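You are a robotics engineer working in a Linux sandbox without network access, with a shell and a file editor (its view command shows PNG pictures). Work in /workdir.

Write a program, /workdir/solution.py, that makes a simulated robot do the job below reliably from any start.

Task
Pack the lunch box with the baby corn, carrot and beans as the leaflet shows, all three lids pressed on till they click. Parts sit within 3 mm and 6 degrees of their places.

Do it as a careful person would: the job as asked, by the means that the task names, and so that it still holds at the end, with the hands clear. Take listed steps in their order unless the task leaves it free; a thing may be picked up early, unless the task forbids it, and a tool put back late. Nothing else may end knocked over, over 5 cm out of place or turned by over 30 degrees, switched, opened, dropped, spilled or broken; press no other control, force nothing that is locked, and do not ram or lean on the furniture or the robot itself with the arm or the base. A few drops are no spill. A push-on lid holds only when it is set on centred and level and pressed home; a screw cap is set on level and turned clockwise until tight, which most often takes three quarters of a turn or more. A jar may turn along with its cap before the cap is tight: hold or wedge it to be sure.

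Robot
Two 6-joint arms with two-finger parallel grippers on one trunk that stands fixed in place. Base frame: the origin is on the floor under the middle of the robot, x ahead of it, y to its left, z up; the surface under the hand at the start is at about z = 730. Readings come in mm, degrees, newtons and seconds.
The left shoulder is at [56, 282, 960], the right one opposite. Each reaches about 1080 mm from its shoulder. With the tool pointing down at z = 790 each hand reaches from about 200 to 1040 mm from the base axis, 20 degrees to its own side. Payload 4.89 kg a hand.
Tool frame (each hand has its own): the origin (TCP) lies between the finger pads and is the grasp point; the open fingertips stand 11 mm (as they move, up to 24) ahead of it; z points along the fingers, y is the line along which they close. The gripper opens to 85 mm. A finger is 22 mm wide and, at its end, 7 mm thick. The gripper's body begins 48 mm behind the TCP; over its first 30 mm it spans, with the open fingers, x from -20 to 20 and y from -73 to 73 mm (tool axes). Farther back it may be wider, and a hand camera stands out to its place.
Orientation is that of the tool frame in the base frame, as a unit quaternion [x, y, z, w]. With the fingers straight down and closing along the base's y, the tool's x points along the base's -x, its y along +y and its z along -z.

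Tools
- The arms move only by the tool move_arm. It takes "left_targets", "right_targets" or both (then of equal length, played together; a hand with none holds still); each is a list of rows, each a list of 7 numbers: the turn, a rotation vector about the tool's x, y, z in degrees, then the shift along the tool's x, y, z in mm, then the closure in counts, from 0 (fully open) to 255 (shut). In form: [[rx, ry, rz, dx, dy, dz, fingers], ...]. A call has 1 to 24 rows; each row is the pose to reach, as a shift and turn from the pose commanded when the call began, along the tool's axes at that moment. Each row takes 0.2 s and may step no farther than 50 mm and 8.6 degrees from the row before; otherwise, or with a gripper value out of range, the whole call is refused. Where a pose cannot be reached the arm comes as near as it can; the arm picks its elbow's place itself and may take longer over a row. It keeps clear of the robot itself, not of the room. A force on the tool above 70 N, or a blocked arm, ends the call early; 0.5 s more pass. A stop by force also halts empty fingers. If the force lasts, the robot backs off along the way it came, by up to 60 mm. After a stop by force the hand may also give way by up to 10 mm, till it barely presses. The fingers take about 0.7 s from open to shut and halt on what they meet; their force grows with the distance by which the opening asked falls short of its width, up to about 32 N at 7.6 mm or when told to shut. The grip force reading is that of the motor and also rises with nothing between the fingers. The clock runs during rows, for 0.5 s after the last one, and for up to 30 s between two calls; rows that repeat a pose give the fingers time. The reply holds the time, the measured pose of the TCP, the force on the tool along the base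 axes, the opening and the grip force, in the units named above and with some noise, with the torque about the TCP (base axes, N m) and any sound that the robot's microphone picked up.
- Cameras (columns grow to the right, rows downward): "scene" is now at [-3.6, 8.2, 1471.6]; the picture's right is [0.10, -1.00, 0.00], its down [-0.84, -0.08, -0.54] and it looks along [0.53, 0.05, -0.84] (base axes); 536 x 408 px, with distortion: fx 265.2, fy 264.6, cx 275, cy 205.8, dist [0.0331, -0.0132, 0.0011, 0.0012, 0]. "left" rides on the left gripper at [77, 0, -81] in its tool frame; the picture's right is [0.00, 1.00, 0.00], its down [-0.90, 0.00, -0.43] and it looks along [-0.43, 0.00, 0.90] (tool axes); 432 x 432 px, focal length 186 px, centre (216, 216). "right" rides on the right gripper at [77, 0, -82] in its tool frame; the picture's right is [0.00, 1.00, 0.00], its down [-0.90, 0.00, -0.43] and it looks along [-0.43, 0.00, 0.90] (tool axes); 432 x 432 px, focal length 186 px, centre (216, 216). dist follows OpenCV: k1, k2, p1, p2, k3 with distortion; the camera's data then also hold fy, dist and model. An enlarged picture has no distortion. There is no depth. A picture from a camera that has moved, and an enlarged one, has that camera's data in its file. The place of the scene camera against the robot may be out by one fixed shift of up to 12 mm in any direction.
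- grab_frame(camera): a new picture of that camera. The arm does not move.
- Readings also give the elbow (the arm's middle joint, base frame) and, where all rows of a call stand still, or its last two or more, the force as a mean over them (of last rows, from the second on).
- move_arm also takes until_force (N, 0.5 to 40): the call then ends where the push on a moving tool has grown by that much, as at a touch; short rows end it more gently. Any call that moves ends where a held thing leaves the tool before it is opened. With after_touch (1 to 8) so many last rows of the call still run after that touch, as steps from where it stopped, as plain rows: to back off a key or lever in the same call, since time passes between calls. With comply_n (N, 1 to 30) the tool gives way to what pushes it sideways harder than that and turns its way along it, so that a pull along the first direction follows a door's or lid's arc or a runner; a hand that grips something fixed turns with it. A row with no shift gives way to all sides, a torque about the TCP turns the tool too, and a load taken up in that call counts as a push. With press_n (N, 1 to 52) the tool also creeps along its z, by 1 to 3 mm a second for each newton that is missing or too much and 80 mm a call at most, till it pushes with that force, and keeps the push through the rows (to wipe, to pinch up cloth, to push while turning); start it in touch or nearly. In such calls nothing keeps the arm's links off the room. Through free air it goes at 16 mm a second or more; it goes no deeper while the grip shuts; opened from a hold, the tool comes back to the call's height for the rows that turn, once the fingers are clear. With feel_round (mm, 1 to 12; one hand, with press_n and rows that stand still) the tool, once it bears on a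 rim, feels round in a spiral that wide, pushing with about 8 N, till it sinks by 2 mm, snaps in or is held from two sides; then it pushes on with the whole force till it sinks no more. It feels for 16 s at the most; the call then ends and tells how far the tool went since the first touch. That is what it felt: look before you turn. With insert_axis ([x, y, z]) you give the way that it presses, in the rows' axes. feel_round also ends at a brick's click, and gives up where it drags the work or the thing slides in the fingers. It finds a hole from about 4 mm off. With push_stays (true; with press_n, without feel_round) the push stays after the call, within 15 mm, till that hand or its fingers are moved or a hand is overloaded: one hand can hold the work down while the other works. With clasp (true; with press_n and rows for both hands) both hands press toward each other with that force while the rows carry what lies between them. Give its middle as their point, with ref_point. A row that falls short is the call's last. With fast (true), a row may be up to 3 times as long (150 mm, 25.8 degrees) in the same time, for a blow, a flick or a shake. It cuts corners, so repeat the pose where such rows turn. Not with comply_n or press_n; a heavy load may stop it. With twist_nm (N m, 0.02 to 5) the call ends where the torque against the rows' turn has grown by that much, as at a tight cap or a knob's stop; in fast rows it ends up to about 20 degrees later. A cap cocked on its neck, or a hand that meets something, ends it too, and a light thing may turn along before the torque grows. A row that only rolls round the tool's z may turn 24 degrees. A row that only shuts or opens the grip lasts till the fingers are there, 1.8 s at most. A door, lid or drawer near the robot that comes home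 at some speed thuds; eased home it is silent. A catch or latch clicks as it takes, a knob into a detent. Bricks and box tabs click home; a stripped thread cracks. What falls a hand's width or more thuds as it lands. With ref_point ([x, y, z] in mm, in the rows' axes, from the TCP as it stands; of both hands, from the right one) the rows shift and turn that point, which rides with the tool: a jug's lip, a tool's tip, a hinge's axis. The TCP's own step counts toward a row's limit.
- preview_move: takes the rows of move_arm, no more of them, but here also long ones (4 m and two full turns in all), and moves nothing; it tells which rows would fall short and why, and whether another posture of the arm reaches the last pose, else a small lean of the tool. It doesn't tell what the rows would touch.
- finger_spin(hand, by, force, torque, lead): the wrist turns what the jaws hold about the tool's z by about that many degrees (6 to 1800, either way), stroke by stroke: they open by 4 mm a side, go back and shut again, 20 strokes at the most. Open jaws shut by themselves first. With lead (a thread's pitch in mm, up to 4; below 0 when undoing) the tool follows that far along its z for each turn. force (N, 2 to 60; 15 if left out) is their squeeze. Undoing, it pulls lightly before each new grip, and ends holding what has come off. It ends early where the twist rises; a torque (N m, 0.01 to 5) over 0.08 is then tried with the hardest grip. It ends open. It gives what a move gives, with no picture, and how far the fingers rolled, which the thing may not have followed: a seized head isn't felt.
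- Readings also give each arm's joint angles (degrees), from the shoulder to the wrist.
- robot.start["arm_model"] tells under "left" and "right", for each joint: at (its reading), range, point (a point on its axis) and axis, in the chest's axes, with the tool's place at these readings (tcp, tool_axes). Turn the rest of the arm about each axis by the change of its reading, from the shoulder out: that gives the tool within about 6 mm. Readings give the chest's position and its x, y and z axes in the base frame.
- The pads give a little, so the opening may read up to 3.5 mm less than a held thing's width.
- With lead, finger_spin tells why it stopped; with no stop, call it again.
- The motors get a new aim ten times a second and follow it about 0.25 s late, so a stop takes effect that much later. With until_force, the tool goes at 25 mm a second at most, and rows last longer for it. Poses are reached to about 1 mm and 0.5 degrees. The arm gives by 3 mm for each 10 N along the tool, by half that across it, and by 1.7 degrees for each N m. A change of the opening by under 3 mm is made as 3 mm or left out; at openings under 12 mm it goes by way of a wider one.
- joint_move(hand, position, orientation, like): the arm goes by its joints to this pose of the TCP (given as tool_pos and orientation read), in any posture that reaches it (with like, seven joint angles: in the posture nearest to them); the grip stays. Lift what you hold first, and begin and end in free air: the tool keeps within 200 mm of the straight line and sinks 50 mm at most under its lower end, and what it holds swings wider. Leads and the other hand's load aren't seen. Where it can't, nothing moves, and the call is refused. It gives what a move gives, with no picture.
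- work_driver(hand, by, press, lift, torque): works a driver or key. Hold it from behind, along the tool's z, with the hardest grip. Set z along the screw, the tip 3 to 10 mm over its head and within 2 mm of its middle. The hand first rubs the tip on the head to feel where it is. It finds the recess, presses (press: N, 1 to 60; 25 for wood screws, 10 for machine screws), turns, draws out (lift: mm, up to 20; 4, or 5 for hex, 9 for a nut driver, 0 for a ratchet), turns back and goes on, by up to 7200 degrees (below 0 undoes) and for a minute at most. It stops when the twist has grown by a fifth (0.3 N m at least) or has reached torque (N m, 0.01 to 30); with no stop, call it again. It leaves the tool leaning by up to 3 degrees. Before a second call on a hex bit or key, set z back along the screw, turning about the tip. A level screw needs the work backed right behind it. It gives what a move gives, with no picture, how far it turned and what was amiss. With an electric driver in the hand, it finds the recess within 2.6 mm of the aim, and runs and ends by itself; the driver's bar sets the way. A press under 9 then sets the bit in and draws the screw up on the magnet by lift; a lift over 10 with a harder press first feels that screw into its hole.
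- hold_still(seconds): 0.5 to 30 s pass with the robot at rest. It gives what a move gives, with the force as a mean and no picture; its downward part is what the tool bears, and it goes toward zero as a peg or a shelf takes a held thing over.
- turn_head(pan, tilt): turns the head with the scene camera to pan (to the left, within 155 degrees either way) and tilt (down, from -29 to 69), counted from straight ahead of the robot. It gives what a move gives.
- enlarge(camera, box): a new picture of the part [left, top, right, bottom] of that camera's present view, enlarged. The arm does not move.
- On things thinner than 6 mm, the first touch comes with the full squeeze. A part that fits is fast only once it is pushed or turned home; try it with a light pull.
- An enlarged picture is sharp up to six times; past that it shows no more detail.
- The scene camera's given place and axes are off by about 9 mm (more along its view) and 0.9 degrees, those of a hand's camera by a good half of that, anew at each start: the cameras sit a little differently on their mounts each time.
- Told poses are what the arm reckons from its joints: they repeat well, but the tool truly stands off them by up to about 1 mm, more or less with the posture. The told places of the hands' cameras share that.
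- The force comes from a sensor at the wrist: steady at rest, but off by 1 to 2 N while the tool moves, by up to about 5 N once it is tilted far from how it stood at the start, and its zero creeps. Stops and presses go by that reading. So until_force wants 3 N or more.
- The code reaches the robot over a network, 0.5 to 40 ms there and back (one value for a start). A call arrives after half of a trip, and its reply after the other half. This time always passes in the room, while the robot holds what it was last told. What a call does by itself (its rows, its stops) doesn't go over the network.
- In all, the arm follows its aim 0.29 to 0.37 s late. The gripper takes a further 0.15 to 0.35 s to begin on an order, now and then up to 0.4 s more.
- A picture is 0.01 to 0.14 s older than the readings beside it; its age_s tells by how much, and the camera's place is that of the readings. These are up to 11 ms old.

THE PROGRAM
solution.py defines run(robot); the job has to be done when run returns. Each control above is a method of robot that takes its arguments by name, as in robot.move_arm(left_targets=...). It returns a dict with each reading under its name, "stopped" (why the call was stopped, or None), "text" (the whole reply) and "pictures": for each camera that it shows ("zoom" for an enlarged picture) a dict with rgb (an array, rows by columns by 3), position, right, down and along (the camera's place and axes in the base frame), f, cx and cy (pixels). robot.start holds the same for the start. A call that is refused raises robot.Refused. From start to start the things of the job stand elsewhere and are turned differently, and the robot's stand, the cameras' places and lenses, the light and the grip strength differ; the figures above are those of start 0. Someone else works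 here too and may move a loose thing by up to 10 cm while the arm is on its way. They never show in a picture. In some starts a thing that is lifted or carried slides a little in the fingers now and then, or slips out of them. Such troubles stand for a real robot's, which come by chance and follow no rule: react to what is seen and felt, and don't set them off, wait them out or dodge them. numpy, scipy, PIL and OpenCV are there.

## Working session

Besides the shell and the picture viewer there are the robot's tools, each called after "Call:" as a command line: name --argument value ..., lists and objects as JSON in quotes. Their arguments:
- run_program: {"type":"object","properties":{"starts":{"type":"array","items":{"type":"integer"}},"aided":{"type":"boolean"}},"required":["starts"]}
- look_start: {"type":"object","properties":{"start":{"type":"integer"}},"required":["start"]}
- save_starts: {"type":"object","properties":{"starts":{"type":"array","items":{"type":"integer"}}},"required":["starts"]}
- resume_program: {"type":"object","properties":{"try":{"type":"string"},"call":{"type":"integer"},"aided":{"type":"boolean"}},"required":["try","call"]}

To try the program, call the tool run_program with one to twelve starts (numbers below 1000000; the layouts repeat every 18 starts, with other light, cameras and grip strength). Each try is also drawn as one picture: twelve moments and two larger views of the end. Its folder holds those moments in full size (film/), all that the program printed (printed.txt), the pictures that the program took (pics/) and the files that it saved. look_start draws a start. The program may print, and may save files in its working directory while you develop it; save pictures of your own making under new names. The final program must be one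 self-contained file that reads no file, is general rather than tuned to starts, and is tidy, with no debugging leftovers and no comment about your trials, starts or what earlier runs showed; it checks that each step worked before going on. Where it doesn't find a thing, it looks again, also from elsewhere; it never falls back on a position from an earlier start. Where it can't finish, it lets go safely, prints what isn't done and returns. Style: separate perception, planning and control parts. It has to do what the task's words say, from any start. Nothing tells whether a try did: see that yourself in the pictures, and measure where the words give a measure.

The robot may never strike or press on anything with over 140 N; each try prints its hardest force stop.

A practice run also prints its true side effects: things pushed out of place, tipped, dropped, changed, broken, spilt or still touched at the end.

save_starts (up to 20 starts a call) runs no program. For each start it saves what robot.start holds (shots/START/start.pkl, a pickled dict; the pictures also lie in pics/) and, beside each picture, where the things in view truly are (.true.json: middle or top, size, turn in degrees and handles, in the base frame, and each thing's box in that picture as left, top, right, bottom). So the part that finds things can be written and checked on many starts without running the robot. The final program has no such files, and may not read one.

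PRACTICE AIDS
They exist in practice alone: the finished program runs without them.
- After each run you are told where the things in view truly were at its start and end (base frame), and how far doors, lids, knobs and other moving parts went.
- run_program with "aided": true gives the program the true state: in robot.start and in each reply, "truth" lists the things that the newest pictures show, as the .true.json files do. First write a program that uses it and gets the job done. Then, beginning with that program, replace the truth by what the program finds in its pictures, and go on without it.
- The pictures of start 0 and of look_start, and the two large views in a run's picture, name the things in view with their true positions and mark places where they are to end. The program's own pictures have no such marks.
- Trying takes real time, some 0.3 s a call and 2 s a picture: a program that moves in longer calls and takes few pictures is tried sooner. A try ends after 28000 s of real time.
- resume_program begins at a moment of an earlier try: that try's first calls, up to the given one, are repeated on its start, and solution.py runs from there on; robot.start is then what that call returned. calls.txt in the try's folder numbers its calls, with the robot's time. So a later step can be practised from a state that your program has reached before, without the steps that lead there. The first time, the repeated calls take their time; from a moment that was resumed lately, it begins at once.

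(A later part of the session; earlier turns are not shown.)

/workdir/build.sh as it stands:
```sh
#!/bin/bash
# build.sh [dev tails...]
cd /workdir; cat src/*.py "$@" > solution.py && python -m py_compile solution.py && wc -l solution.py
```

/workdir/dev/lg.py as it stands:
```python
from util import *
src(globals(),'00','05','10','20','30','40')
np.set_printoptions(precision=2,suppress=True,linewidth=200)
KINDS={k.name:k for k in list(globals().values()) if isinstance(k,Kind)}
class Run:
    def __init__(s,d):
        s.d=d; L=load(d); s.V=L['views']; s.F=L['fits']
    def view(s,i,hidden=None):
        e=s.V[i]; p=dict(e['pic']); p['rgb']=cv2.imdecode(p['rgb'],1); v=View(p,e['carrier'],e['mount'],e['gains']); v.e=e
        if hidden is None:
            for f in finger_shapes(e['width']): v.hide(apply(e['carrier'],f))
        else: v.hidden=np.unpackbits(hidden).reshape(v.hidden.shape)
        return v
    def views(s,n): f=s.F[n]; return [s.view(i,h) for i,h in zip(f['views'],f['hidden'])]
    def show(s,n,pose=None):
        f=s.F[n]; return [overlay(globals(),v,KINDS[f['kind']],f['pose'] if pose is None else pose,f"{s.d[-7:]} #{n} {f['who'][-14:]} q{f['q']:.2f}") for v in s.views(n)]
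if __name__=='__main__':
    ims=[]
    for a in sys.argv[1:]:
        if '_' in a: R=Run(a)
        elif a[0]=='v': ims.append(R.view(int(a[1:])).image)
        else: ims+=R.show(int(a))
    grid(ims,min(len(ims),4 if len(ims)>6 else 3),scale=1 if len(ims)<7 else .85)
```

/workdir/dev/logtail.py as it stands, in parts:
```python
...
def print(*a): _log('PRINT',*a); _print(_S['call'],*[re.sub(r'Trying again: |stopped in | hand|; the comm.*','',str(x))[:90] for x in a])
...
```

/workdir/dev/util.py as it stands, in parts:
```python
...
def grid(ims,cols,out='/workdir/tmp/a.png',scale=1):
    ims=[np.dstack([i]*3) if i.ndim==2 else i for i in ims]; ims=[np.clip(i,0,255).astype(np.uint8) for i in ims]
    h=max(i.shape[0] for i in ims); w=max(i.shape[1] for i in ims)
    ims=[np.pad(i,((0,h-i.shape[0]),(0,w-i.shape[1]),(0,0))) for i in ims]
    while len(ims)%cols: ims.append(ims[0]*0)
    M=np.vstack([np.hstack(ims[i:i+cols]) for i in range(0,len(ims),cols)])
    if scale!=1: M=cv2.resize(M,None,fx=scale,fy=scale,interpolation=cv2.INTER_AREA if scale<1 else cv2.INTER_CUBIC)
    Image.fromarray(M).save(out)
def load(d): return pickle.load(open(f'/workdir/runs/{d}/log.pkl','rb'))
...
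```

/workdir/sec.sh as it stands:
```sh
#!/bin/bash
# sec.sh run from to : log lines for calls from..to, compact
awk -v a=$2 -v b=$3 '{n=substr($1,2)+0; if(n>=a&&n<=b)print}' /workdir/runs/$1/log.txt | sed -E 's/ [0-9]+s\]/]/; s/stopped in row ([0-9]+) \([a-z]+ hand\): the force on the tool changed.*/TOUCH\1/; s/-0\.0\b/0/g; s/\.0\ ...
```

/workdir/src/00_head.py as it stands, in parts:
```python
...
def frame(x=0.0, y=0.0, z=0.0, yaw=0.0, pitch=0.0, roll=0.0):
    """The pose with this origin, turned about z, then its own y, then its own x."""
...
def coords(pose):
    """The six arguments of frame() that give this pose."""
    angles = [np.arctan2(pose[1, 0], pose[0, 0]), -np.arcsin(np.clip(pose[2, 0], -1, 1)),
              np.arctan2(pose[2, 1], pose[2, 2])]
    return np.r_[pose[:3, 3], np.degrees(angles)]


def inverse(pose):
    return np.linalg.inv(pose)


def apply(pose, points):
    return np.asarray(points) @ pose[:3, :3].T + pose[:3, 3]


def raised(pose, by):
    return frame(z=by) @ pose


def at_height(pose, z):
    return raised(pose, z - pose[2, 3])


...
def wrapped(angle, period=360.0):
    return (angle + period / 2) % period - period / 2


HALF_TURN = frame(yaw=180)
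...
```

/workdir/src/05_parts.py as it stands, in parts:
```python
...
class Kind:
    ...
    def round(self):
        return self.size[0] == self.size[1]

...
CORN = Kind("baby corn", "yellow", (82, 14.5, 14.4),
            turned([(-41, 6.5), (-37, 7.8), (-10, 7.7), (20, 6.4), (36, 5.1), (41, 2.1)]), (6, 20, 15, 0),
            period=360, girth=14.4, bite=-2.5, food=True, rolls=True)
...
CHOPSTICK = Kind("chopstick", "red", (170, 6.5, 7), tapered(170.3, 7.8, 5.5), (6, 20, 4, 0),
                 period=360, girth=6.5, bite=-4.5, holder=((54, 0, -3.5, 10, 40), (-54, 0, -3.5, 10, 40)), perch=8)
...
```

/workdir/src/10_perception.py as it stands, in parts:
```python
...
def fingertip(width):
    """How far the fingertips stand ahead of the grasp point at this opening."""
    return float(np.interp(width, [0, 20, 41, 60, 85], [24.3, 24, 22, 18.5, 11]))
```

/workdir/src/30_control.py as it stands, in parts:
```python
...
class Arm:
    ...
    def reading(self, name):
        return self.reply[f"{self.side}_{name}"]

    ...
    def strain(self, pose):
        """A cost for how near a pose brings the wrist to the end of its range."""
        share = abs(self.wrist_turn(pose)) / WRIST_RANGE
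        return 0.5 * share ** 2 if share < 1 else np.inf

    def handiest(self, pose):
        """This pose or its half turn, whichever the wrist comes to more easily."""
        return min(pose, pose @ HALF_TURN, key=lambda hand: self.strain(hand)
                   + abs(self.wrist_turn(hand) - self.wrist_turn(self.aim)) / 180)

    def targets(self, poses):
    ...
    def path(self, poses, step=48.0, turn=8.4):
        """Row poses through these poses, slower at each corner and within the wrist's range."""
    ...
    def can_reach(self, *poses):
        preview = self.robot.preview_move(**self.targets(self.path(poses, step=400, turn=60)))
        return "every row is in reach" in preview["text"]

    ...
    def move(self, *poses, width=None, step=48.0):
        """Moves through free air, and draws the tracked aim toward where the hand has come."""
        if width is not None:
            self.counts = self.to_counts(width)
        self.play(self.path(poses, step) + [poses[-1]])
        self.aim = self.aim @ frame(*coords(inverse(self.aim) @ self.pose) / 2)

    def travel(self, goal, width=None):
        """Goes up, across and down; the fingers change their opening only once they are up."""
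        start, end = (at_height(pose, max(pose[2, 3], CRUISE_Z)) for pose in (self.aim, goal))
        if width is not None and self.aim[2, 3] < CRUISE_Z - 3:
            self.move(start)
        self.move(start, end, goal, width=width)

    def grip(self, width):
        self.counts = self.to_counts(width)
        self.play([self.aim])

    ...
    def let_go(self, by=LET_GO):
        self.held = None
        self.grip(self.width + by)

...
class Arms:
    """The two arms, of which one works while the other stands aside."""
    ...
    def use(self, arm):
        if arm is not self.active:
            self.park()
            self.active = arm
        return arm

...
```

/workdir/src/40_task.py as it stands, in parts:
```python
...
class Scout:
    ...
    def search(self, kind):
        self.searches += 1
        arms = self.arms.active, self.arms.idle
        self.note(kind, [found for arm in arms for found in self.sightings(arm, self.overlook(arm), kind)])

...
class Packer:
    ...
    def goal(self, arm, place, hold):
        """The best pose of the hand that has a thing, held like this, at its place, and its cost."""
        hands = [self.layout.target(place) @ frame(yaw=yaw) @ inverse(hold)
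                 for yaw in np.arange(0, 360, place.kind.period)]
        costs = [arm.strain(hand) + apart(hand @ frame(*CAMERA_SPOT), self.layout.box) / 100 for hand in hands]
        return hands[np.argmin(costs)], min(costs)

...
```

```bash
cd /workdir; for s in 1 3 4 6 11 12; do echo "## $s"; for k in "baby corn" carrot bean chopstick; do n=$(grep -c "ROW $k" runs/026_start$s/log.txt); echo -n "n=$n "; grep "ROW $k" runs/026_start$s/log.txt | tail -1 | sed -E 's/ [0-9]+s\]/]/; s/-0\.0\b/0/g; s/\.0\b//g; s/, /,/g' | cut -c1-230; done; done
```

```text
## 1
n=7 [586] ROW baby corn v182 [[0.1,0.2,-1.8],[0.9,-0.1,1.8],[-0.4,-1.9,1.7]] true [([0.2,-2.2,-0.2],2,1),([2.2,-18.2,-0.2],2,44),([1.3,16.8,-0.2],-1,1)]
n=5 [589] ROW carrot v184 [[0.2,-0.3,0.2],[0,-0.7,0.2],[0.2,1.1,-0.4]] true [([-0.3,1.1,0],-180,0),([-0.3,-14.9,0],0,0),([-0.2,13.1,0],0,0)]
n=9 [592] ROW bean v186 [[0.1,-0.5,0.2],[0.1,-0.3,-0.1],[0,0.2,0.1]] true [([0.4,-13.5,0],-180,0),([0.6,11.5,0],-180,42),([0.5,-0.5,0],-180,0)]
n=2 [673] ROW chopstick v208 [[0.3,-2.9,-0.4],[-0.4,-0.8,0.2]] true [([0.8,3.7,0],-89,0),([0.7,-8.3,1],-90,45)]
## 3
n=12 [557] ROW baby corn v197 [[-0.7,-0.2,-0.9],[1,0.3,2],[-2.2,0,3]] true [([-1.8,-0.8,-0.2],3,1),([1.2,-16.8,-0.2],1,1),([-0.9,17.2,-0.2],-1,1)]
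n=4 [560] ROW carrot v199 [[0.3,0.3,0.2],[0,-0.2,0.1],[1.2,0.1,0.3]] true [([0.7,-13.6,0],-180,0),([1.6,0.4,0],-180,0),([0.6,14.4,0],-180,0)]
n=6 [563] ROW bean v201 [[-1.4,-0.3,-0.2],[0.1,-0.1,0],[0.1,0.3,0]] true [([-1.5,12.8,0],0,42),([0.5,-12.2,0],180,0),([0.5,0.8,0],0,0)]
n=2 [648] ROW chopstick v231 [[-0.6,-1.2,-0.3],[-1.1,-1.1,-1]] true [([-1.7,3.7,0],-91,0),([-0.7,-6.3,0],-90,0)]
## 4
n=7 [440] ROW baby corn v150 [[0.5,0.4,-3.6],[0.3,0,1.4],[0,-2.4,-0.9]] true [([1.6,-2.5,-0.2],-1,44),([1.7,17.5,-0.2],-3,1),([1.6,-16.5,-0.2],1,1)]
n=4 [443] ROW carrot v152 [[0.4,1,0.5],[0.6,-2.4,-0.4],[-0.2,-0.4,-0.2]] true [([0.8,-0.8,0],180,0),([1.9,15.2,0],-179,0),([1.8,-16.8,0],180,0)]
n=6 [446] ROW bean v154 [[0.7,0.3,-0.2],[-1.7,0.2,-0.1],[0,1,0.1]] true [([-0.1,-12.1,0],0,0),([1.9,0.9,0],-180,0),([1.9,12.9,0],0,42)]
n=2 [530] ROW chopstick v176 [[0.3,-2,0.3],[0,0.6,0.3]] true [([-0.1,5.9,0],-90,0),([-0.1,-6.1,0],-89,0)]
## 6
n=21 [995] ROW baby corn v257 [[-0.1,0,-3.3],[-0.8,-0.2,3.2],[-0.9,-2.3,1.7]] true [([-0.2,-2.3,-0.2],2,90),([-0.2,-17.3,-0.2],3,1),([-0.2,17.7,-0.2],-3,1)]
n=4 [998] ROW carrot v259 [[0.5,0.6,0.1],[0.2,-0.1,0],[0.7,0.3,0.2]] true [([0.7,-13.2,0],-180,0),([0.7,0.8,0],0,0),([0.7,14.8,0],0,0)]
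n=20 [1001] ROW bean v261 [[-0.7,1.1,0.8],[0.3,-1.7,0.1],[0.5,0.4,0.8]] true [([0.7,-14.6,-1],0,0),([0.7,0.4,0],1,0),([-0.3,14.4,-1],1,179)]
n=2 [1147] ROW chopstick v299 [[0.7,0.2,0.5],[-0.1,-0.2,-0.3]] true [([-0.2,3.4,0],-90,0),([0.8,-4.6,0],-90,0)]
## 11
n=6 [502] ROW baby corn v168 [[-0.3,0.7,-1.6],[-0.9,-0.5,1.6],[-2.4,-2.2,-2.4]] true [([-0.7,-17.4,-0.2],2,1),([0.4,17.6,-0.2],-1,1),([-1.6,-2.4,-0.2],-2,44)]
n=5 [505] ROW carrot v170 [[0.4,0.4,0.2],[0.4,-0.5,0.2],[0.5,-0.2,-0.1]] true [([0.5,13.8,0],-180,0),([0.3,-14.2,0],-180,0),([0.4,-0.2,0],0,0)]
n=6 [508] ROW bean v172 [[-1.6,-0.6,-0.4],[0.7,-0.3,0.2],[0.6,-0.5,0.7]] true [([1.1,-0.8,0],-179,0),([1,-12.8,0],0,180),([-1.9,12.3,0],180,42)]
n=2 [586] ROW chopstick v196 [[0.4,-2.5,0],[-0.3,-1.6,0.1]] true [([0.1,2.2,0],-89,0),([1,-7.8,1],-90,38)]
## 12
n=10 [597] ROW baby corn v208 [[-1.5,-0.2,0.6],[-0.7,0.1,1.1],[-1.6,2.3,1.4]] true [([-1.6,17.8,-0.2],0,1),([-1.6,2.8,-0.2],1,90),([-0.7,-17.2,-0.2],1,1)]
n=5 [600] ROW carrot v210 [[0.2,-0.5,0.1],[0.5,0,-0.1],[0.8,-0.1,-0.2]] true [([-0.9,13.6,0],-180,90),([0.1,-13.4,0],0,0),([0.1,-0.4,0],0,0)]
n=7 [603] ROW bean v212 [[-0.7,-0.7,0],[0.3,0.3,0.3],[0.4,-0.5,0.1]] true [([0.1,-11.5,0],0,0),([0.1,-0.5,0],-180,0),([-0.9,12.5,0],0,43)]
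n=2 [685] ROW chopstick v236 [[0.2,-1.9,0.3],[-0.5,-0.2,0.4]] true [([-0.6,3.7,0],-89,0),([0.3,-7.3,1],-90,45)]
```

```bash
cd /workdir; grep -n "preview" runs/026_start7/log.txt | head -3 | cut -c1-260; grep -c preview runs/026_start*/log.txt; grep -B3 "cannot get at" runs/026_start12/log.txt | grep -v preview | cut -c1-200 | head -12; grep "preview" runs/026_start12/log.txt | head -2 | cut -c1-260;  grep -B70 -m1 "cannot get at" runs/026_start7/log.txt | grep -v preview | cut -c1-200
```

```text
514:[426 579s]    preview left hand would fall short: row 1, 2 (row 1: the arm would meet the robot's body; short by 5.0 mm and 0.0 degrees; no clear posture reaches the last p
515:[427 579s]    preview left hand would fall short: row 1, 2 (row 1: the arm would meet the robot's body; short by 5.0 mm and 0.0 degrees; no clear posture reaches the last p
516:[428 579s]    preview left hand would fall short: row 2 (row 2: the arm would meet the robot's body; short by 69.0 mm and 0.0 degrees; no clear posture reaches the last pos
runs/026_start0/log.txt:0
runs/026_start1/log.txt:0
runs/026_start11/log.txt:7
runs/026_start12/log.txt:0
runs/026_start17/log.txt:0
runs/026_start3/log.txt:0
runs/026_start4/log.txt:0
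runs/026_start5/log.txt:0
runs/026_start6/log.txt:0
runs/026_start7/log.txt:480
[238 337s]    l fetch/inspect/travel/move 5 [796.3, 84.8, 891.1, -90.2, 0.1, 0.1] F [0.3, 0.3, -0.1] T [-0.04, 0.04, -0.01] w 85.1 0.0 
[239 337s] fit #159 fetch/inspect carrot [746.9, 116.5, 751.7, 90.0, -0.0, 7.5] d [-7.1, 0.0, -10.5, 0.1, -8.9, 7.4] q 0.65 ERR [187.9, -107.5, 3.7] 37.0 0
[239 337s] recognise #160 fetch/inspect carrot [746.9, 116.3, 751.9, 89.9, -0.8, 7.6] d [-8.7, -0.0, -9.1, -0.0, -0.8, 7.6] q 0.65 ERR [187.9, -107.7, 3.9] 37.0 0
[239 337s] PRINT Trying again: the fingers cannot get at the carrot
--
[245 343s]    l fetch/inspect/travel/move 5 [748.8, 113.7, 844.8, -88.2, -0.3, -0.0] F [-0.2, 0.2, 0.4] T [-0.04, -0.03, 0.01] w 85.1 0.1 
[246 343s] fit #162 fetch/inspect carrot [747.1, 115.9, 751.4, 90.1, 0.1, -11.5] d [3.1, 0.6, 4.0, -0.9, 5.4, -2.0] q 0.62 ERR [188.1, -108.1, 3.4] 37.0 0
[246 343s] recognise #163 fetch/inspect carrot [747.1, 116.0, 751.3, 90.1, 0.2, -11.1] d [2.8, 1.3, 4.1, -1.8, 0.2, -11.1] q 0.62 ERR [188.1, -108.0, 3.3] 37.0 0
[246 343s] PRINT Trying again: the fingers cannot get at the carrot
--
[252 350s]    l fetch/inspect/travel/move 5 [748.5, 112.8, 845.2, -88.1, -0.2, -0.1] F [-0.3, 0.1, 0.0] T [-0.03, -0.05, 0.0] w 85.1 0.1 
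[253 350s] fit #165 fetch/inspect carrot [747.1, 115.7, 751.1, 90.0, 0.4, -12.2] d [3.1, 0.6, 4.3, -0.8, 5.5, -2.1] q 0.61 ERR [188.1, -108.3, 3.1] 37.0 0
[418 574s]    l check/tidy/check_row/look_down_on/travel/move 5 [472.4, -51.3, 845.4, 0.1, 0.0, -0.1] F [-0.5, 0.2, -0.1] T [-0.01, -0.08, 0.0] w 85.2 0.0 
[419 574s] fit #214 check/tidy/check_row/check_base/measure box [422.7, -19.5, 764.0, 0.1, -0.0, 0.0] d [-0.2, 0.1, 0.0, -0.1, -0.0, 0.0] q 1.0
[420 574s] ROW bean v134 [[0.4, -0.6, 0.3], [0.0, -0.4, 0.1]] true [([1.3, 12.1, 0.0], -180.0, 42), ([0.2, -12.9, 0.0], 0.0, 0)]
[420 574s] PLACED bean [0.0, -0.4, 0.0, 0.1, -0.0, 0.0]
[420 574s] ===== bean [0.0, -32.6, -13.0, 0.0]
[421 577s]    l fetch/inspect/travel/move 12 [370.2, 366.6, 890.8, 35.7, 0.2, 0.1] F [-0.4, -0.5, -0.1] T [0.11, -0.06, -0.01] w 85.2 0.1 
[423 577s] recognise #217 fetch/inspect/sight bean [303.5, 409.8, 737.5, 30.3, 3.6, 0.0] d [2.5, 2.8, -9.5, 0.3, 3.6, 0.0] q 1.0 ERR [-0.5, -0.2, 2.5] -151.0 42
[424 579s]    l fetch/inspect/travel/move 5 [303.6, 409.6, 845.3, 30.2, -0.3, 0.2] F [-0.2, -0.9, 0.0] T [0.17, -0.04, 0.0] w 85.2 0.1 
[425 579s] fit #218 fetch/inspect bean [303.3, 410.3, 735.6, 29.2, 0.5, -0.1] d [0.1, 0.6, -1.9, -1.0, -3.1, -0.0] q 1.0 ERR [-0.7, 0.3, 0.6] -151.0 42
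[425 579s] recognise #219 fetch/inspect bean [303.3, 410.3, 735.6, 29.2, 0.5, 0.0] d [0.0, 0.6, -1.9, -1.1, 0.5, 0.0] q 1.0 ERR [-0.7, 0.3, 0.6] -151.0 42
[485 579s] PRINT Trying again: the fingers cannot get at the bean
```

```bash
cd /workdir; for f in runs/01[3-9]*/log.txt runs/02*/log.txt; do grep -H "ROW chopstick" $f | sed -E 's/runs\///; s/\/log.txt//; s/ [0-9]+s\]/]/; s/-0\.0\b/0/g; s/\.0\b//g; s/, /,/g; s/ROW chopstick//' | cut -c1-170; done; sed -n 1,60p dev/exp_drag.py | cut -c1-200
```

```text
024_start2:[844]  v236 [[-0.1,-0.4,0.1]] true [([0.3,-5.5,0],-90,0)]
024_start2:[869]  v245 [[-0.8,-0.2,0.1],[-0.7,0.2,-0.2]] true [([0,4.5,0],-90,0),([0,-5.5,0],-90,0)]
024_start8:[551]  v180 [[0.5,-0.8,0.3]] true [([0.9,-5.1,0],-90,0)]
024_start8:[577]  v189 [[0.6,-0.6,0.2],[0.2,0.1,0]] true [([0,4.8,0],-90,0),([1,-5.2,0],-90,0)]
026_start1:[650]  v201 [[0.3,-2.9,-0.4]] true [([0.8,-8.2,1],-90,45)]
026_start1:[673]  v208 [[0.3,-2.9,-0.4],[-0.4,-0.8,0.2]] true [([0.8,3.7,0],-89,0),([0.7,-8.3,1],-90,45)]
026_start11:[567]  v189 [[0.4,-2.4,-0.3]] true [([1,-7.6,1],-90,38)]
026_start11:[586]  v196 [[0.4,-2.5,0],[-0.3,-1.6,0.1]] true [([0.1,2.2,0],-89,0),([1,-7.8,1],-90,38)]
026_start12:[665]  v229 [[0.2,-0.5,-0.3]] true [([0.1,-7.1,1],-90,45)]
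026_start12:[685]  v236 [[0.2,-1.9,0.3],[-0.5,-0.2,0.4]] true [([-0.6,3.7,0],-89,0),([0.3,-7.3,1],-90,45)]
026_start3:[629]  v224 [[-0.7,-1.2,-0.7]] true [([-0.5,-5.4,0],-91,0)]
026_start3:[648]  v231 [[-0.6,-1.2,-0.3],[-1.1,-1.1,-1]] true [([-1.7,3.7,0],-91,0),([-0.7,-6.3,0],-90,0)]
026_start4:[508]  v169 [[0.3,-2.1,0.3]] true [([-0.2,-6.3,0],-89,0)]
026_start4:[530]  v176 [[0.3,-2,0.3],[0,0.6,0.3]] true [([-0.1,5.9,0],-90,0),([-0.1,-6.1,0],-89,0)]
026_start6:[1126]  v292 [[-0.3,0.7,0.1]] true [([0,-3.9,0],-90,0)]
026_start6:[1147]  v299 [[0.7,0.2,0.5],[-0.1,-0.2,-0.3]] true [([-0.2,3.4,0],-90,0),([0.8,-4.6,0],-90,0)]

def run(robot):
    robot.start['pictures']['left']=robot.grab_frame(camera='left')['pictures']['left']
    arm=Arm(robot,'left')
    def corn():
        r=robot.grab_frame(camera='left'); T=r['truth']
        b=[t for t in T if t['name']=='lunch box']
        c=min([t for t in T if 'corn' in t['name']],key=lambda t:np.hypot(t['centre'][0]-573,t['centre'][1]-100))
        print('   corn',c['centre'],c['yaw'],c['tilt'],[t['centre'] for t in T if 'divider' in t['name']][:1]); return np.array(c['centre'],float),c['yaw']
    def st(s): print(s,np.round(coords(arm.pose)[:4],1),arm.reading('ft_force'),arm.width)
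    def up():
        arm.move(at_height(arm.aim,850))
    def drag(dx,dy,dyaw,yaw,w,extra):
        c,cy=corn(); h=frame(c[0]-5,c[1],760.4+fingertip(w),yaw+(cy if dyaw else 0))
        arm.travel(raised(h,6),width=w); arm.probe(9,step=1,force=3); st('touch')
        a=raised(arm.aim,-extra); b=frame(dx,dy)@a@frame(yaw=dyaw)
        arm.play([a,a]); st('bear')
        arm.play(arm.path([b],step=1.5,turn=2)); st(f'drag {dx,dy,dyaw,yaw,w,extra}'); up()
    drag(0,0,-8,90,36,0.5)
    drag(0,5,0,90,36,0.5)
    drag(0,-5,0,90,36,1.5)
    drag(4,0,0,90,36,0.5)
    drag(-4,0,0,0,0,0.5)
    drag(0,3,0,0,0,0.5)
    drag(0,-3,0,0,0,0.0)
    # outer face of shut fingers
    c,cy=corn(); h=frame(c[0]-5,c[1]-7.2-6.5-2.5,751+24.3,0)
    arm.travel(raised(h,35),width=0); print(arm.probe(35,step=3,force=3)); st('down')
    arm.play(arm.path([frame(0,7)@arm.aim],step=1.5)); st('outer push'); up()
    # pad
    c,cy=corn(); w=50; h=frame(c[0]-5,c[1]-7.2-2.5+w/2,749+fingertip(w),0)
    arm.travel(raised(h,40),width=w); print(arm.probe(40,step=3,force=3)); st('down')
    arm.play(arm.path([frame(0,118.8-c[1]+2.5)@arm.aim],step=2)); st('pad push'); arm.move(frame(0,-2)@arm.aim); up(); corn()
```

```bash
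cd /workdir/dev; python - <<'E'
from lg import *
ims=[]
for d,i in (('026_start1',208),('026_start11',196),('026_start12',236)):
    R=Run(d); ims.append(R.view(i).image)
grid(ims,3,scale=1.3)
E
```

```text
(no output)
```

View /workdir/tmp/a.png

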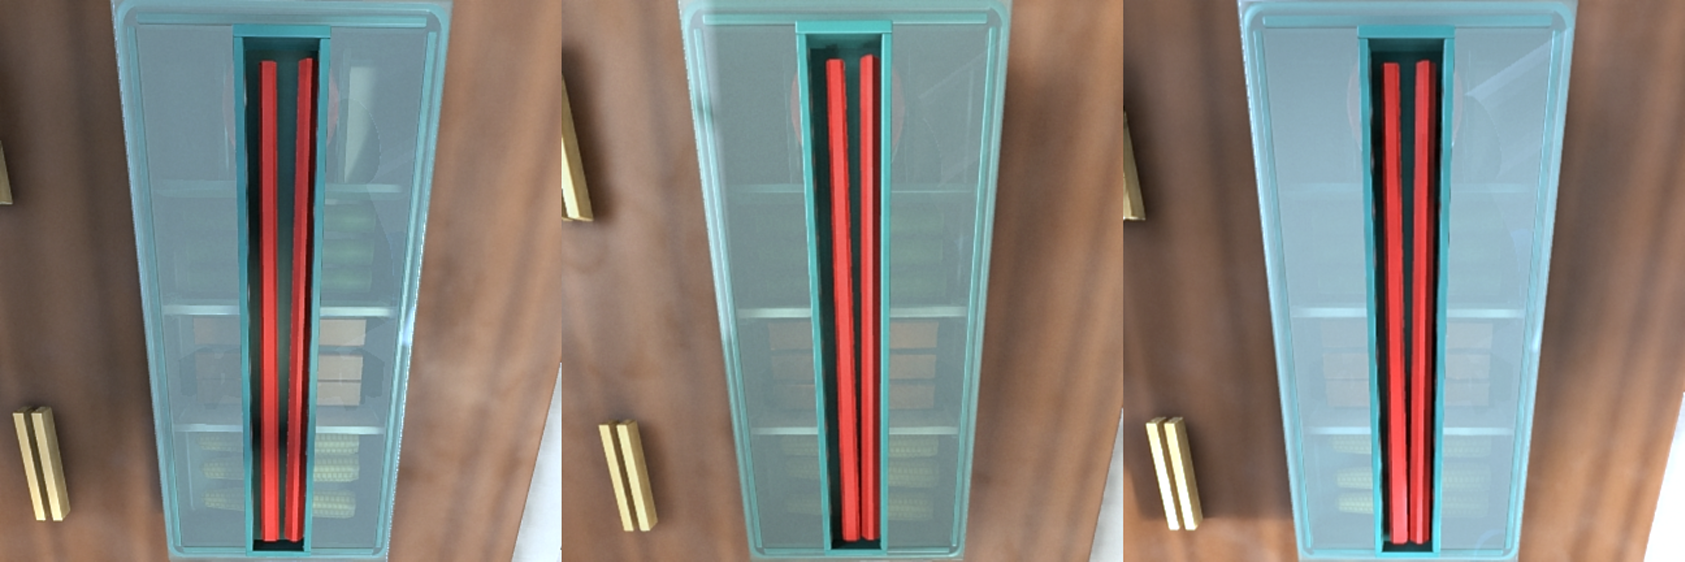

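```bash
cd /workdir; ./sec.sh 026_start1 640 650 160;  ./sec.sh 026_start11 557 567 160; ls start0 start0/pics; ls shots | tr '\n' ' '; ls runs/026_start1 runs/026_start1/film
```

```text
[640] fit #314 check_base/measure box lid [522.9,-65.6,791.5,90.5,0,0] d [0,-0.1,0,0.1,0,0] q 0.96 ERR [-0.1,0.4,-0.5] -90 0
[640] RELEASE [0,0,14]
[641] r lower 6 [518.1,-66,839.5,90.6,0.1,-0.2] F [0.8,-0.4,0.4] T [0.06,0.1,0.02] w 6.4 32.2 
[642] r lower/settle 3 [518,-65.2,840.3,90.6,0.1,-0.2] F [0.9,-0.6,0.4] T [0.07,0.12,0] w 6.4 32 
[643] r lower/settle 3 [517.6,-65.7,839.8,90.6,0.1,-0.2] F [0.9,0.2,0.5] T [-0.03,0.14,0] w 6.4 31.5 
[644] r lower/settle 3 [518.2,-65.7,839.9,90.6,0.1,-0.2] F [-0.3,0.2,0] T [-0.05,-0.04,0.01] w 6.4 31.5 
[644] SETTLE 3 [-0.33,-0.01,-0.2,0.08,0.04,-0.12] [-0.03,-0.11,0.2,0.08,0.04,-0.12]
[645] r lower/probe 4 [518.1,-65.6,827.9,90.6,0.1,-0.2] F [1.1,0,0.3] T [-0.01,0.14,0.01] w 6.4 31.2 
[646] r let_go/grip 1 [518.1,-65.6,827.9,90.6,0.1,-0.2] F [1,0.2,0.2] T [-0.03,0.13,0.01] w 9.9 0 
[647] r check/tidy/check_row/look_down_on/travel 2 [518.2,-65.7,845.6,90.6,0.1,-0.2] F [1.4,-0.9,-0.6] T [0.12,0.19,-0.01] w 9.9 0 
[648] r check/tidy/check_row/look_down_on/travel 6 [522.4,-14.8,914,90.6,0.2,0.3] F [0.5,-0.8,-0.6] T [0.11,0.06,-0.01] w 85.3 0.1 
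[649] fit #315 check/tidy/check_row/check_base/measure box lid [523.2,-65.2,791.5,90.3,0,0] d [0.4,-0.3,0,-0.1,0,0] q 0.97 ERR [0.2,0.8,-0.5] -90 0
[650] ROW chopstick v201 [[0.3,-2.9,-0.4]] true [([0.8,-8.2,1],-90,45)]
[650] PLACED chopstick [0.3,-2.9,0,-0.4,0,0]
[650] ===== chopstick [0,-4.7,3.5,180]
[557] fit #288 check_hold chopstick [534.5,31.6,845.3,-89.6,0.4,-0.2] d [0.1,0.1,0,0.2,0,0] q 1 ERR [0.5,0.6,0.3] -90 0
[557] fit #289 check_hold chopstick [534.5,31.7,845.9,-89.6,0.4,-0.2] d [0,0,0.6,0.2,0,0] q 1 ERR [0.5,0.7,0.9] -90 0
[557] fit #290 check_hold chopstick [534.6,31.4,844.5,-89.6,0.5,-0.1] d [0.3,0.1,-0.8,0.2,0,0] q 1 ERR [0.6,0.4,-0.5] -90 0
[558] fit #291 check_base/measure box lid [573.6,31.9,791.5,90.3,0,0] d [-0.2,0.1,0,0.1,0,0] q 0.98 ERR [-0.4,-0.1,-0.5] -90 0
[558] RELEASE [0,0,13.5]
[559] r lower 6 [569.5,31.3,841.1,89.9,0,-0.3] F [-0.6,-1.8,-0.2] T [0.24,-0.09,0] w 6.5 32.2 
[560] r lower/settle 3 [568.8,31.7,840.4,90.2,0,0.2] F [-0.5,-0.9,-0.5] T [0.11,-0.08,-0.02] w 6.5 31.6 
[561] r lower/settle 3 [569.3,31.8,840.8,90.1,0,-0.3] F [-1,-1.4,-1.3] T [0.2,-0.14,0] w 6.5 32 
[561] SETTLE 2 [-0.35,-0.33,0.55,-0.13,-0.04,-0.16] [0.16,-0.13,0.25,0.03,-0.04,-0.16]
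[562] r lower/probe 5 [569.4,31.7,828.3,90.1,0,-0.3] F [-1,-1.5,0.6] T [0.21,-0.15,0] w 6.5 32 
[563] r let_go/grip 1 [569.4,31.7,828.2,90.1,0,-0.3] F [-1,-0.9,0.3] T [0.12,-0.15,0] w 10.1 0.1 
[564] r check/tidy/check_row/look_down_on/travel 2 [569.4,31.7,844.9,90.1,0,-0.3] F [-0.5,-1.1,-1.1] T [0.15,-0.05,-0.03] w 10.1 0 
[565] r check/tidy/check_row/look_down_on/travel 6 [573.5,82.2,914.4,90.1,0,0.2] F [-0.7,-1.2,-1.2] T [0.15,-0.1,-0.02] w 85.1 0.2 
[566] fit #292 check/tidy/check_row/check_base/measure box lid [573.6,32,791.5,90.2,0,0] d [0.2,0,0,-0.1,0,0] q 0.97 ERR [-0.4,0,-0.5] -90 0
[567] ROW chopstick v189 [[0.4,-2.4,-0.3]] true [([1,-7.6,1],-90,38)]
[567] PLACED chopstick [0.4,-2.4,0,-0.3,0,0]
[567] ===== chopstick [0,-4.7,3.5,180]
start0:
pics

start0/pics:
000_left.json
000_left.png
000_right.json
000_right.png
000_scene.json
000_scene.png
0 1 10 11 12 13 14 15 16 17 2 3 4 5 6 7 8 9 runs/026_start1:
calls.txt
film
film.png
log.pkl
log.txt
pics
printed.txt
solution.py

runs/026_start1/film:
00_0s.png
01_31s.png
02_74s.png
03_112s.png
04_160s.png
05_222s.png
06_352s.png
07_488s.png
08_637s.png
09_750s.png
10_881s.png
11_986s.png
```

```bash
cd /workdir/dev; cat > drops.py <<'E'
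"""landing offsets of released pieces, in the hand's frame"""
import re,glob,sys,numpy as np,pickle
from lg import *
N={'baby corn':'baby corn cob','carrot':'carrot baton','bean':'trimmed bean','chopstick':'short chopstick'}
out={}
for d in sorted(sum([glob.glob(f'../runs/{a}*') for a in sys.argv[1:]],[])):
    R=Run(d.split('/')[-1]); kind=None
    for l in open(d+'/log.txt'):
        m=re.search(r'===== ([a-z ]+) \[',l)
        if m: kind=m.group(1); rel=None
        if 'RELEASE' in l: rel=eval(l.split('RELEASE')[1])
        m=re.match(r'\[(\d+) \d+s\]\s+(\w) put/let_go/grip \d+ (\[.*?\])',l)
        if m and kind in N:
            call=int(m.group(1)); h=frame(*eval(m.group(3)))
            before=[v for v in R.V if v['call']<call and v['who'].endswith('check_hold')][-1]; after=[v for v in R.V if v['call']>call][1]
            if not after['truth']: continue
            tb=min([t for t in before['truth'] if t['name']==N[kind]],key=lambda t:np.linalg.norm(before['carrier'][:3,3]-t['centre']))
            pb=apply(inverse(before['carrier']),tb['centre'])
            ta=min([t for t in after['truth'] if t['name']==N[kind]],key=lambda t:np.linalg.norm(h[:2,3]-t['centre'][:2]))
            pa=apply(inverse(h),ta['centre']); dd=pa-pb
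            out.setdefault(kind,[]).append((round(-dd[2]),f"{d[8:11]}/{d.split('start')[1]}{m.group(2)} h{-dd[2]:.0f} x{dd[0]*np.sign(np.cos(np.radians(coords(h)[3]-ta['yaw']))):.1f} y{dd[1]:.1f} t{tb['tilt']}>{ta['tilt']}"))
for k,v in out.items(): print(k); print(' | '.join(s for _,s in sorted(v) if _>2))
E
python drops.py 023 024 026
```

```text
Traceback (most recent call last):
  File "/workdir/dev/drops.py", line 7, in <module>
    R=Run(d.split('/')[-1]); kind=None
  File "/workdir/dev/lg.py", line 7, in __init__
    s.d=d; L=load(d); s.V=L['views']; s.F=L['fits']
             ~~~~^^^
  File "/workdir/dev/util.py", line 11, in load
    def load(d): return pickle.load(open(f'/workdir/runs/{d}/log.pkl','rb'))
                                    ~~~~^^^^^^^^^^^^^^^^^^^^^^^^^^^^^^^^^^^
FileNotFoundError: [Errno 2] No such file or directory: '/workdir/runs/023_start1/log.pkl'
```

```bash
cd /workdir/dev; python drops.py 024 026
```

```text
baby corn
024/11l h10 x-0.1 y0.6 t1>1 | 026/6l h10 x0.3 y-2.6 t90>44 | 024/4l h11 x-0.6 y-0.3 t1>1 | 024/8l h11 x-0.2 y0.5 t89>90 | 026/0l h11 x0.1 y0.2 t1>1 | 026/11l h11 x-1.1 y3.1 t2>44 | 026/1l h11 x0.2 y-4.0 t17>44 | 026/3l h11 x0.0 y0.7 t1>1 | 026/7l h11 x0.4 y-0.3 t2>44 | 024/2l h12 x-0.6 y-0.0 t1>1 | 026/12l h12 x-1.3 y1.8 t90>90 | 026/4l h12 x0.1 y2.0 t2>1 | 024/2l h15 x-2.8 y5.8 t44>1 | 024/4l h15 x0.3 y-5.1 t1>44 | 026/12l h15 x-1.1 y-1.8 t2>1 | 026/1l h15 x-0.6 y-6.4 t2>44 | 024/11l h16 x-1.1 y3.8 t2>44 | 024/8l h16 x-1.8 y3.6 t2>44 | 026/11l h16 x-0.8 y0.4 t1>1 | 026/6r h16 x-0.8 y4.2 t1>44 | 026/7l h16 x-1.1 y6.0 t1>44 | 026/0l h17 x-0.1 y-1.6 t2>1 | 026/3l h18 x0.8 y5.4 t11>90 | 026/4l h20 x-0.9 y-2.5 t1>1
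carrot
024/11l h14 x0.1 y0.1 t0>0 | 024/2r h14 x-0.7 y-0.1 t0>0 | 024/4l h14 x0.2 y-0.1 t1>0 | 026/12l h14 x0.9 y0.7 t0>0 | 026/1l h14 x0.4 y2.5 t14>0 | 026/3l h14 x-0.1 y0.3 t0>0 | 026/4l h14 x0.4 y-0.2 t0>0 | 024/8l h15 x-0.4 y-0.4 t0>0 | 026/11l h15 x-0.4 y0.5 t0>0 | 026/6l h16 x0.2 y-0.5 t4>0 | 026/7l h16 x-1.1 y0.4 t1>0 | 026/12l h25 x-0.9 y-0.3 t0>0 | 026/3l h25 x0.6 y1.2 t1>0 | 026/4l h25 x-0.6 y-3.1 t11>0 | 026/7l h25 x-0.5 y-9.0 t0>90 | 024/11l h26 x0.2 y-0.6 t0>0 | 024/2l h26 x0.3 y-0.1 t0>0 | 024/2l h26 x0.6 y2.7 t6>0 | 024/8l h26 x-0.1 y0.2 t2>0 | 024/8l h26 x0.1 y-0.0 t1>0 | 026/12l h26 x-0.3 y-8.9 t1>90 | 026/1l h26 x-0.8 y-0.6 t0>0 | 026/1r h26 x-0.9 y-3.1 t0>0 | 026/3l h26 x-0.3 y0.5 t0>0 | 026/6l h26 x0.0 y1.1 t0>0 | 024/11l h27 x0.6 y-0.4 t0>0 | 024/4l h27 x-0.8 y-4.0 t0>0 | 024/4l h27 x-0.8 y1.0 t0>0 | 026/11l h27 x-0.8 y-2.3 t0>0 | 026/11l h27 x0.1 y0.0 t0>0 | 026/4l h27 x-0.8 y-0.1 t0>0 | 026/6l h27 x-0.3 y-0.1 t0>0 | 026/7l h27 x0.1 y-0.0 t0>0
bean
024/11l h17 x-0.1 y-0.6 t1>0 | 024/2l h17 x0.5 y-0.4 t2>0 | 024/2l h17 x0.8 y-0.1 t1>0 | 024/4l h17 x0.4 y0.9 t0>0 | 026/3l h17 x-0.1 y-0.2 t2>0 | 026/6l h17 x0.2 y-0.4 t0>0 | 024/11l h18 x0.4 y-0.2 t1>0 | 024/8l h18 x-0.4 y-0.6 t1>0 | 024/8l h18 x0.1 y-0.2 t1>0 | 026/11l h18 x0.0 y-0.6 t0>0 | 026/12l h18 x-0.6 y-0.3 t1>0 | 026/12r h18 x-0.4 y0.7 t1>0 | 026/1l h18 x-0.2 y-9.6 t137>138 | 026/4l h18 x-0.2 y0.9 t1>0 | 026/4l h18 x0.6 y-0.1 t0>0 | 026/7l h18 x-0.4 y0.2 t1>0 | 024/4l h19 x-0.4 y0.3 t0>0 | 026/11l h19 x-0.9 y-0.6 t0>0 | 026/1l h19 x0.3 y-0.0 t4>0 | 026/6l h19 x-0.9 y6.8 t89>179 | 026/3l h20 x0.2 y0.6 t0>0 | 026/6r h22 x0.6 y0.6 t90>90 | 024/2l h28 x0.5 y0.2 t0>0 | 024/8l h28 x0.2 y-0.3 t1>0 | 026/12l h28 x-0.3 y0.6 t0>0 | 026/7l h28 x-0.6 y0.2 t1>0 | 024/11l h29 x0.4 y-0.0 t179>180 | 026/11l h29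 x0.7 y0.1 t180>180 | 026/3l h29 x-0.8 y0.6 t0>0 | 024/4l h30 x0.0 y0.4 t1>0 | 026/1l h30 x-1.4 y-0.4 t0>0 | 026/4l h30 x2.8 y0.2 t1>0
chopstick
026/6l h11 x0.6 y-0.2 t0>0 | 026/11r h12 x-0.0 y3.1 t0>38 | 024/8r h13 x-0.5 y1.1 t0>0 | 024/8r h13 x0.7 y0.3 t0>0 | 026/12r h13 x-0.2 y0.4 t0>0 | 026/12r h13 x-0.2 y1.0 t0>45 | 026/1r h13 x-0.4 y3.3 t0>45 | 026/3r h13 x-0.6 y1.0 t1>0 | 026/4r h13 x0.1 y-0.0 t0>0 | 026/6r h13 x-0.5 y0.7 t0>0 | 024/2r h14 x-0.3 y-0.6 t0>0 | 024/2r h14 x0.3 y0.4 t0>0 | 026/11r h14 x0.1 y2.4 t1>0 | 026/1r h14 x0.1 y-0.0 t0>0 | 026/3r h14 x0.4 y0.4 t1>0 | 026/4r h14 x0.1 y2.0 t1>0
```

```bash
cd /workdir; python - <<'E'
import json,glob,numpy as np
for s in range(18):
    T={}
    for f in glob.glob(f'shots/{s}/pics/*.true.json'):
        j=json.load(open(f)); j=j if isinstance(j,list) else j.get('things',j)
        for t in j: T[(t['name'],tuple(t.get('centre',[0,0,0])))]=t
    out=[]
    for (n,c),t in T.items():
        if any(k in n for k in('corn','carrot','bean','pot','lid','chop','divider')) and 'rack' not in n and 'rest' not in n:
            d=np.hypot(c[0]-56,abs(c[1])-282)
            if d<345 or d>800: out.append(f"{n[-9:]}{list(map(int,c))}y{t['yaw']:.0f}")
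    print(s,*out)
E
cat > dev/exp_reach.py <<'E'

def run(robot):
    arms=Arms(robot); arm=arms.left
    def pv(h): return robot.preview_move(**arm.targets(arm.path([raised(h,70),h],step=400,turn=60)))['text']
    arm.travel(frame(330,380,850,0),width=25)
    print(pv(frame(303,410,756,30))); print(pv(frame(303,410,756,-150)))
    for y in (150,280,410,480):
        print(y,*[f"{x}:"+''.join('+' if 'every row is in' in pv(frame(x,y,756,a)) else '-' for a in (-135,-90,-45,0,45,90,135)) for x in (230,270,310,350)])
    for p,r in ((10,0),(-10,0),(20,0),(-20,0),(0,10),(0,-10),(0,20),(0,-20)): print(p,r,['every row is in' in pv(frame(303,410,756,a,p,r)) for a in (30,-150,120,-60)])
E
./build.sh dev/exp_reach.py
```

```text
0 rot baton[361, 390, 745]y76 sauce pot[319, -265, 748]y-138 chopstick[365, -295, 754]y-90
1 mmed bean[366, 197, 735]y-104
2 mmed bean[377, 207, 747]y12 sauce pot[339, -217, 753]y109 chopstick[365, -395, 754]y-90
3
4  corn cob[352, 213, 749]y59  corn cob[289, -46, 749]y82 mmed bean[331, 349, 747]y-29 sauce pot[329, -138, 753]y-84 chopstick[315, -295, 754]y-90 chopstick[355, -295, 754]y-90
5
6 mmed bean[346, 159, 747]y-44 sauce pot[372, -165, 753]y88 chopstick[365, -345, 754]y-90
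7  corn cob[309, 147, 749]y-160 mmed bean[304, 410, 735]y-151 sauce pot[285, -134, 753]y53 chopstick[315, -295, 754]y-90 chopstick[355, -295, 754]y-90
8
9 mmed bean[314, 352, 735]y-70 chopstick[365, -195, 754]y-90
10  corn cob[359, 209, 749]y-6 chopstick[365, -195, 754]y-90
11
12
13 mmed bean[369, 220, 735]y102
14
15
16
17  corn cob[883, 164, 737]y-89
1510 solution.py
```

Call:
run_program --starts '[7]' --aided true

```text
start 7: the program ran to its end; ended at 4 s after 147 calls; force stops 0; side effects: none; picture: runs/027_start7/film.png
truly, at the start (base frame, mm): divider middle [547.0, 55.0, 757.0], turned 0.0 degrees; divider middle [547.0, -95.0, 757.0], turned 0.0 degrees; baby corn cob middle [309.0, 147.0, 749.0], turned -160.0 degrees; carrot baton middle [444.0, 358.0, 748.0], turned 99.0 degrees; trimmed bean middle [548.0, 196.0, 747.0], turned -170.0 degrees; baby corn cob middle [604.0, 18.0, 749.0], turned -134.0 degrees; carrot baton middle [633.0, 378.0, 736.0], turned 131.0 degrees; trimmed bean middle [509.0, 356.0, 747.0], turned -35.0 degrees; baby corn cob middle [586.0, 146.0, 749.0], turned -3.0 degrees; carrot baton middle [288.0, -8.0, 748.0], turned -83.0 degrees; trimmed bean middle [304.0, 410.0, 735.0], turned -151.0 degrees; sauce pot middle [285.0, -134.0, 753.0], turned 53.0 degrees; short chopstick middle [315.0, -295.0, 754.0], turned -90.0 degrees; short chopstick middle [355.0, -295.0, 754.0], turned -90.0 degrees; sauce pot lid middle [403.0, -270.0, 748.0], turned -90.0 degrees; lunch box lid middle [563.0, -295.0, 752.0], turned -90.0 degrees
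truly, at the end (base frame, mm): divider middle [547.0, 55.0, 757.0], turned 0.0 degrees; divider middle [547.0, -95.0, 757.0], turned 0.0 degrees; baby corn cob middle [309.0, 147.0, 749.0], turned -160.0 degrees; carrot baton middle [444.0, 358.0, 748.0], turned 99.0 degrees; trimmed bean middle [548.0, 196.0, 747.0], turned -170.0 degrees; baby corn cob middle [604.0, 18.0, 749.0], turned -134.0 degrees; carrot baton middle [633.0, 378.0, 736.0], turned 131.0 degrees; trimmed bean middle [509.0, 356.0, 747.0], turned -35.0 degrees; baby corn cob middle [586.0, 146.0, 749.0], turned -3.0 degrees; carrot baton middle [288.0, -8.0, 748.0], turned -83.0 degrees; trimmed bean middle [304.0, 410.0, 735.0], turned -151.0 degrees; sauce pot middle [285.0, -134.0, 753.0], turned 53.0 degrees; short chopstick middle [315.0, -295.0, 754.0], turned -90.0 degrees; short chopstick middle [355.0, -295.0, 754.0], turned -90.0 degrees; sauce pot lid middle [403.0, -270.0, 748.0], turned -90.0 degrees; lunch box lid middle [563.0, -295.0, 752.0], turned -90.0 degrees
left hand would fall short: row 2, 3 (row 2: the arm would meet the robot's body; short by 4.0 mm and 3.0 degrees; no clear posture reaches the last pose from here; it does with the tool turned by [-13.0, -8.0, 0.0] degrees about the base axes)
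left hand would fall short: row 5, 6 (row 5: the arm would meet the robot's body; short by 4.0 mm and 18.0 degrees; another posture of the arm reaches the last pose)
150 230:+++++++ 270:+++++++ 310:+++++++ 350:+++++++
280 230:------- 270:------- 310:+++++++ 350:+++++++
410 230:------- 270:------- 310:------- 350:+++++++
480 230:------- 270:------- 310:------- 350:+++++++
10 0 [True, False, False, False]
-10 0 [False, False, False, False]
20 0 [True, False, False, True]
-20 0 [False, False, False, False]
0 10 [False, False, True, False]
0 -10 [False, False, False, True]
0 20 [True, False, True, False]
0 -20 [False, False, False, True]
```

```bash
cd /workdir; python - <<'E'
import json,glob
j=json.load(open(glob.glob('shots/7/pics/*scene.true.json')[0])); j=j if isinstance(j,list) else j.get('things',j)
print({t['name']:(t['centre'],t['size'],t['yaw']) for t in j})
E
cat > dev/exp_rel.py <<'E'

def run(robot):
    import json
    arms=Arms(robot); T=robot.start['truth']; out=[]
    def dist(p,t):
        l=abs(apply(inverse(frame(*t['centre'],t['yaw'])),(*p[:2],0)))[:2]-np.array(t['size'][:2])/2
        return np.hypot(*np.maximum(l,0))
    small=[t for t in T if 'size' in t and 'centre' in t and max(t['size'])<300 and t['centre'][2]>732]
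    box=[t for t in T if t['name']=='lunch box'][0]['centre']
    def trials(arm,name,kind,t,spot,conds):
        c=np.array(t['centre'],float); yaw=t['yaw']; tl=t['tilt']; flip=0
        arm.travel(arm.handiest(frame(*c[:2],850,yaw)),width=30)
        for i in range(32):
            bite,sq,h,two,shift=conds[i%4]
            g=frame(*c,yaw)@frame(shift,0,bite+fingertip(kind.girth)); g=arm.handiest(at_height(g,max(g[2,3],743+fingertip(kind.girth))))
            if i==16 and arm.strain(g@HALF_TURN)<9: g=g@HALF_TURN; arm.travel(raised(g,20))
            rel=round(wrapped(coords(g)[3]-yaw+90)-90)
            arm.move(raised(g,15),g,width=kind.girth+12); arm.grip(kind.girth-sq); w=arm.width
            hold=inverse(g)@frame(*c,yaw); goal=frame(*spot[:2],742+kind.size[2]/2+h,spot[2])
            if i==0: arm.travel(goal@inverse(hold))
            else: arm.move(raised(g,h),goal@inverse(hold))
            P=arm.pose
            if two: arm.grip(w-0.7)
            f=arm.reading('gripper_force')
            arm.let_go(); arm.move(raised(arm.aim,30),width=kind.girth+12)
            t=min([t for t in robot.grab_frame(camera=arm.side)['truth'] if t['name']==name],key=lambda t:np.hypot(*(goal[:2,3]-t['centre'][:2])))
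            c=np.array(t['centre'],float); c[2]=742+kind.size[2]/2; d=apply(inverse(P),c)-hold[:3,3]
            out.append(dict(k=kind.name,cond=i%4,rel=rel,hy=coords(P)[3],dx=d[0],dy=d[1],dyaw=wrapped(t['yaw']-spot[2]),t0=tl,t1=t['tilt'],w=w,f=f)); yaw=t['yaw']; tl=t['tilt']
            json.dump(out,open('rel.json','w'))
    arms.left.travel(frame(480,440,1030)); arms.active=arm=arms.right
    arm.travel(frame(400,0,890))
    for y in (280,410,480):
        print(y,*[f"{x}:"+''.join('+' if arm.can_reach(frame(x,y,890,a),frame(x,y,756,a)) else '-' for a in (-45,45,135)) for x in (230,270,310,350)])
    try: arm.travel(frame(304,410,860,30)); arm.travel(frame(400,0,890))
    except Setback as e: print(e)
    p=max(((x,y) for x in range(int(box[0])-100,int(box[0])+110,10) for y in range(-340,150,10)),key=lambda p:min(dist((p[0],p[1]+k),t) for t in small for k in (-80,-40,0,40,80)))
    trials(arm,'short chopstick',CHOPSTICK,[t for t in T if t['name']=='short chopstick'][0],(*p,-90),[(-2.5,12,13,0,0),(-2.5,12,13,1,0),(-2.5,3,13,0,0),(-1,3,8.5,0,0)])
    arm=arms.use(arms.left)
    t=max([t for t in T if 'corn' in t['name'] and t['centre'][2]==749 and t['tilt']%45 in (0,1,44)],key=lambda t:min([dist(t['centre'],o) for o in small if o is not t]+[dist(t['centre'],dict(centre=(*p,745),yaw=90,size=(170,7)))]))
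    trials(arm,'baby corn cob',CORN,t,(*t['centre'][:2],t['yaw']),[(-2.5,4.5,11,0,0),(-2.5,4.5,11,1,0),(-2.5,4.5,11,0,-18),(-5,4.5,11,0,0)])
E
./build.sh dev/exp_rel.py
```

```text
{'divider': ([547.0, -95.0, 757.0], [4.0, 99.0, 31.0], 0.0), 'baby corn cob': ([586.0, 146.0, 749.0], [82.0, 15.0, 14.0], -3.0), 'carrot baton': ([288.0, -8.0, 748.0], [78.0, 12.0, 12.0], -83.0), 'trimmed bean': ([304.0, 410.0, 735.0], [80.0, 11.0, 10.0], -151.0), 'sauce pot': ([285.0, -134.0, 753.0], [41.0, 41.0, 23.0], 53.0), 'short chopstick': ([355.0, -295.0, 754.0], [170.0, 7.0, 7.0], -90.0), 'sauce pot lid': ([403.0, -270.0, 748.0], [41.0, 41.0, 12.0], -90.0), 'lunch box lid': ([563.0, -295.0, 752.0], [206.0, 106.0, 21.0], -90.0)}
1541 solution.py
```

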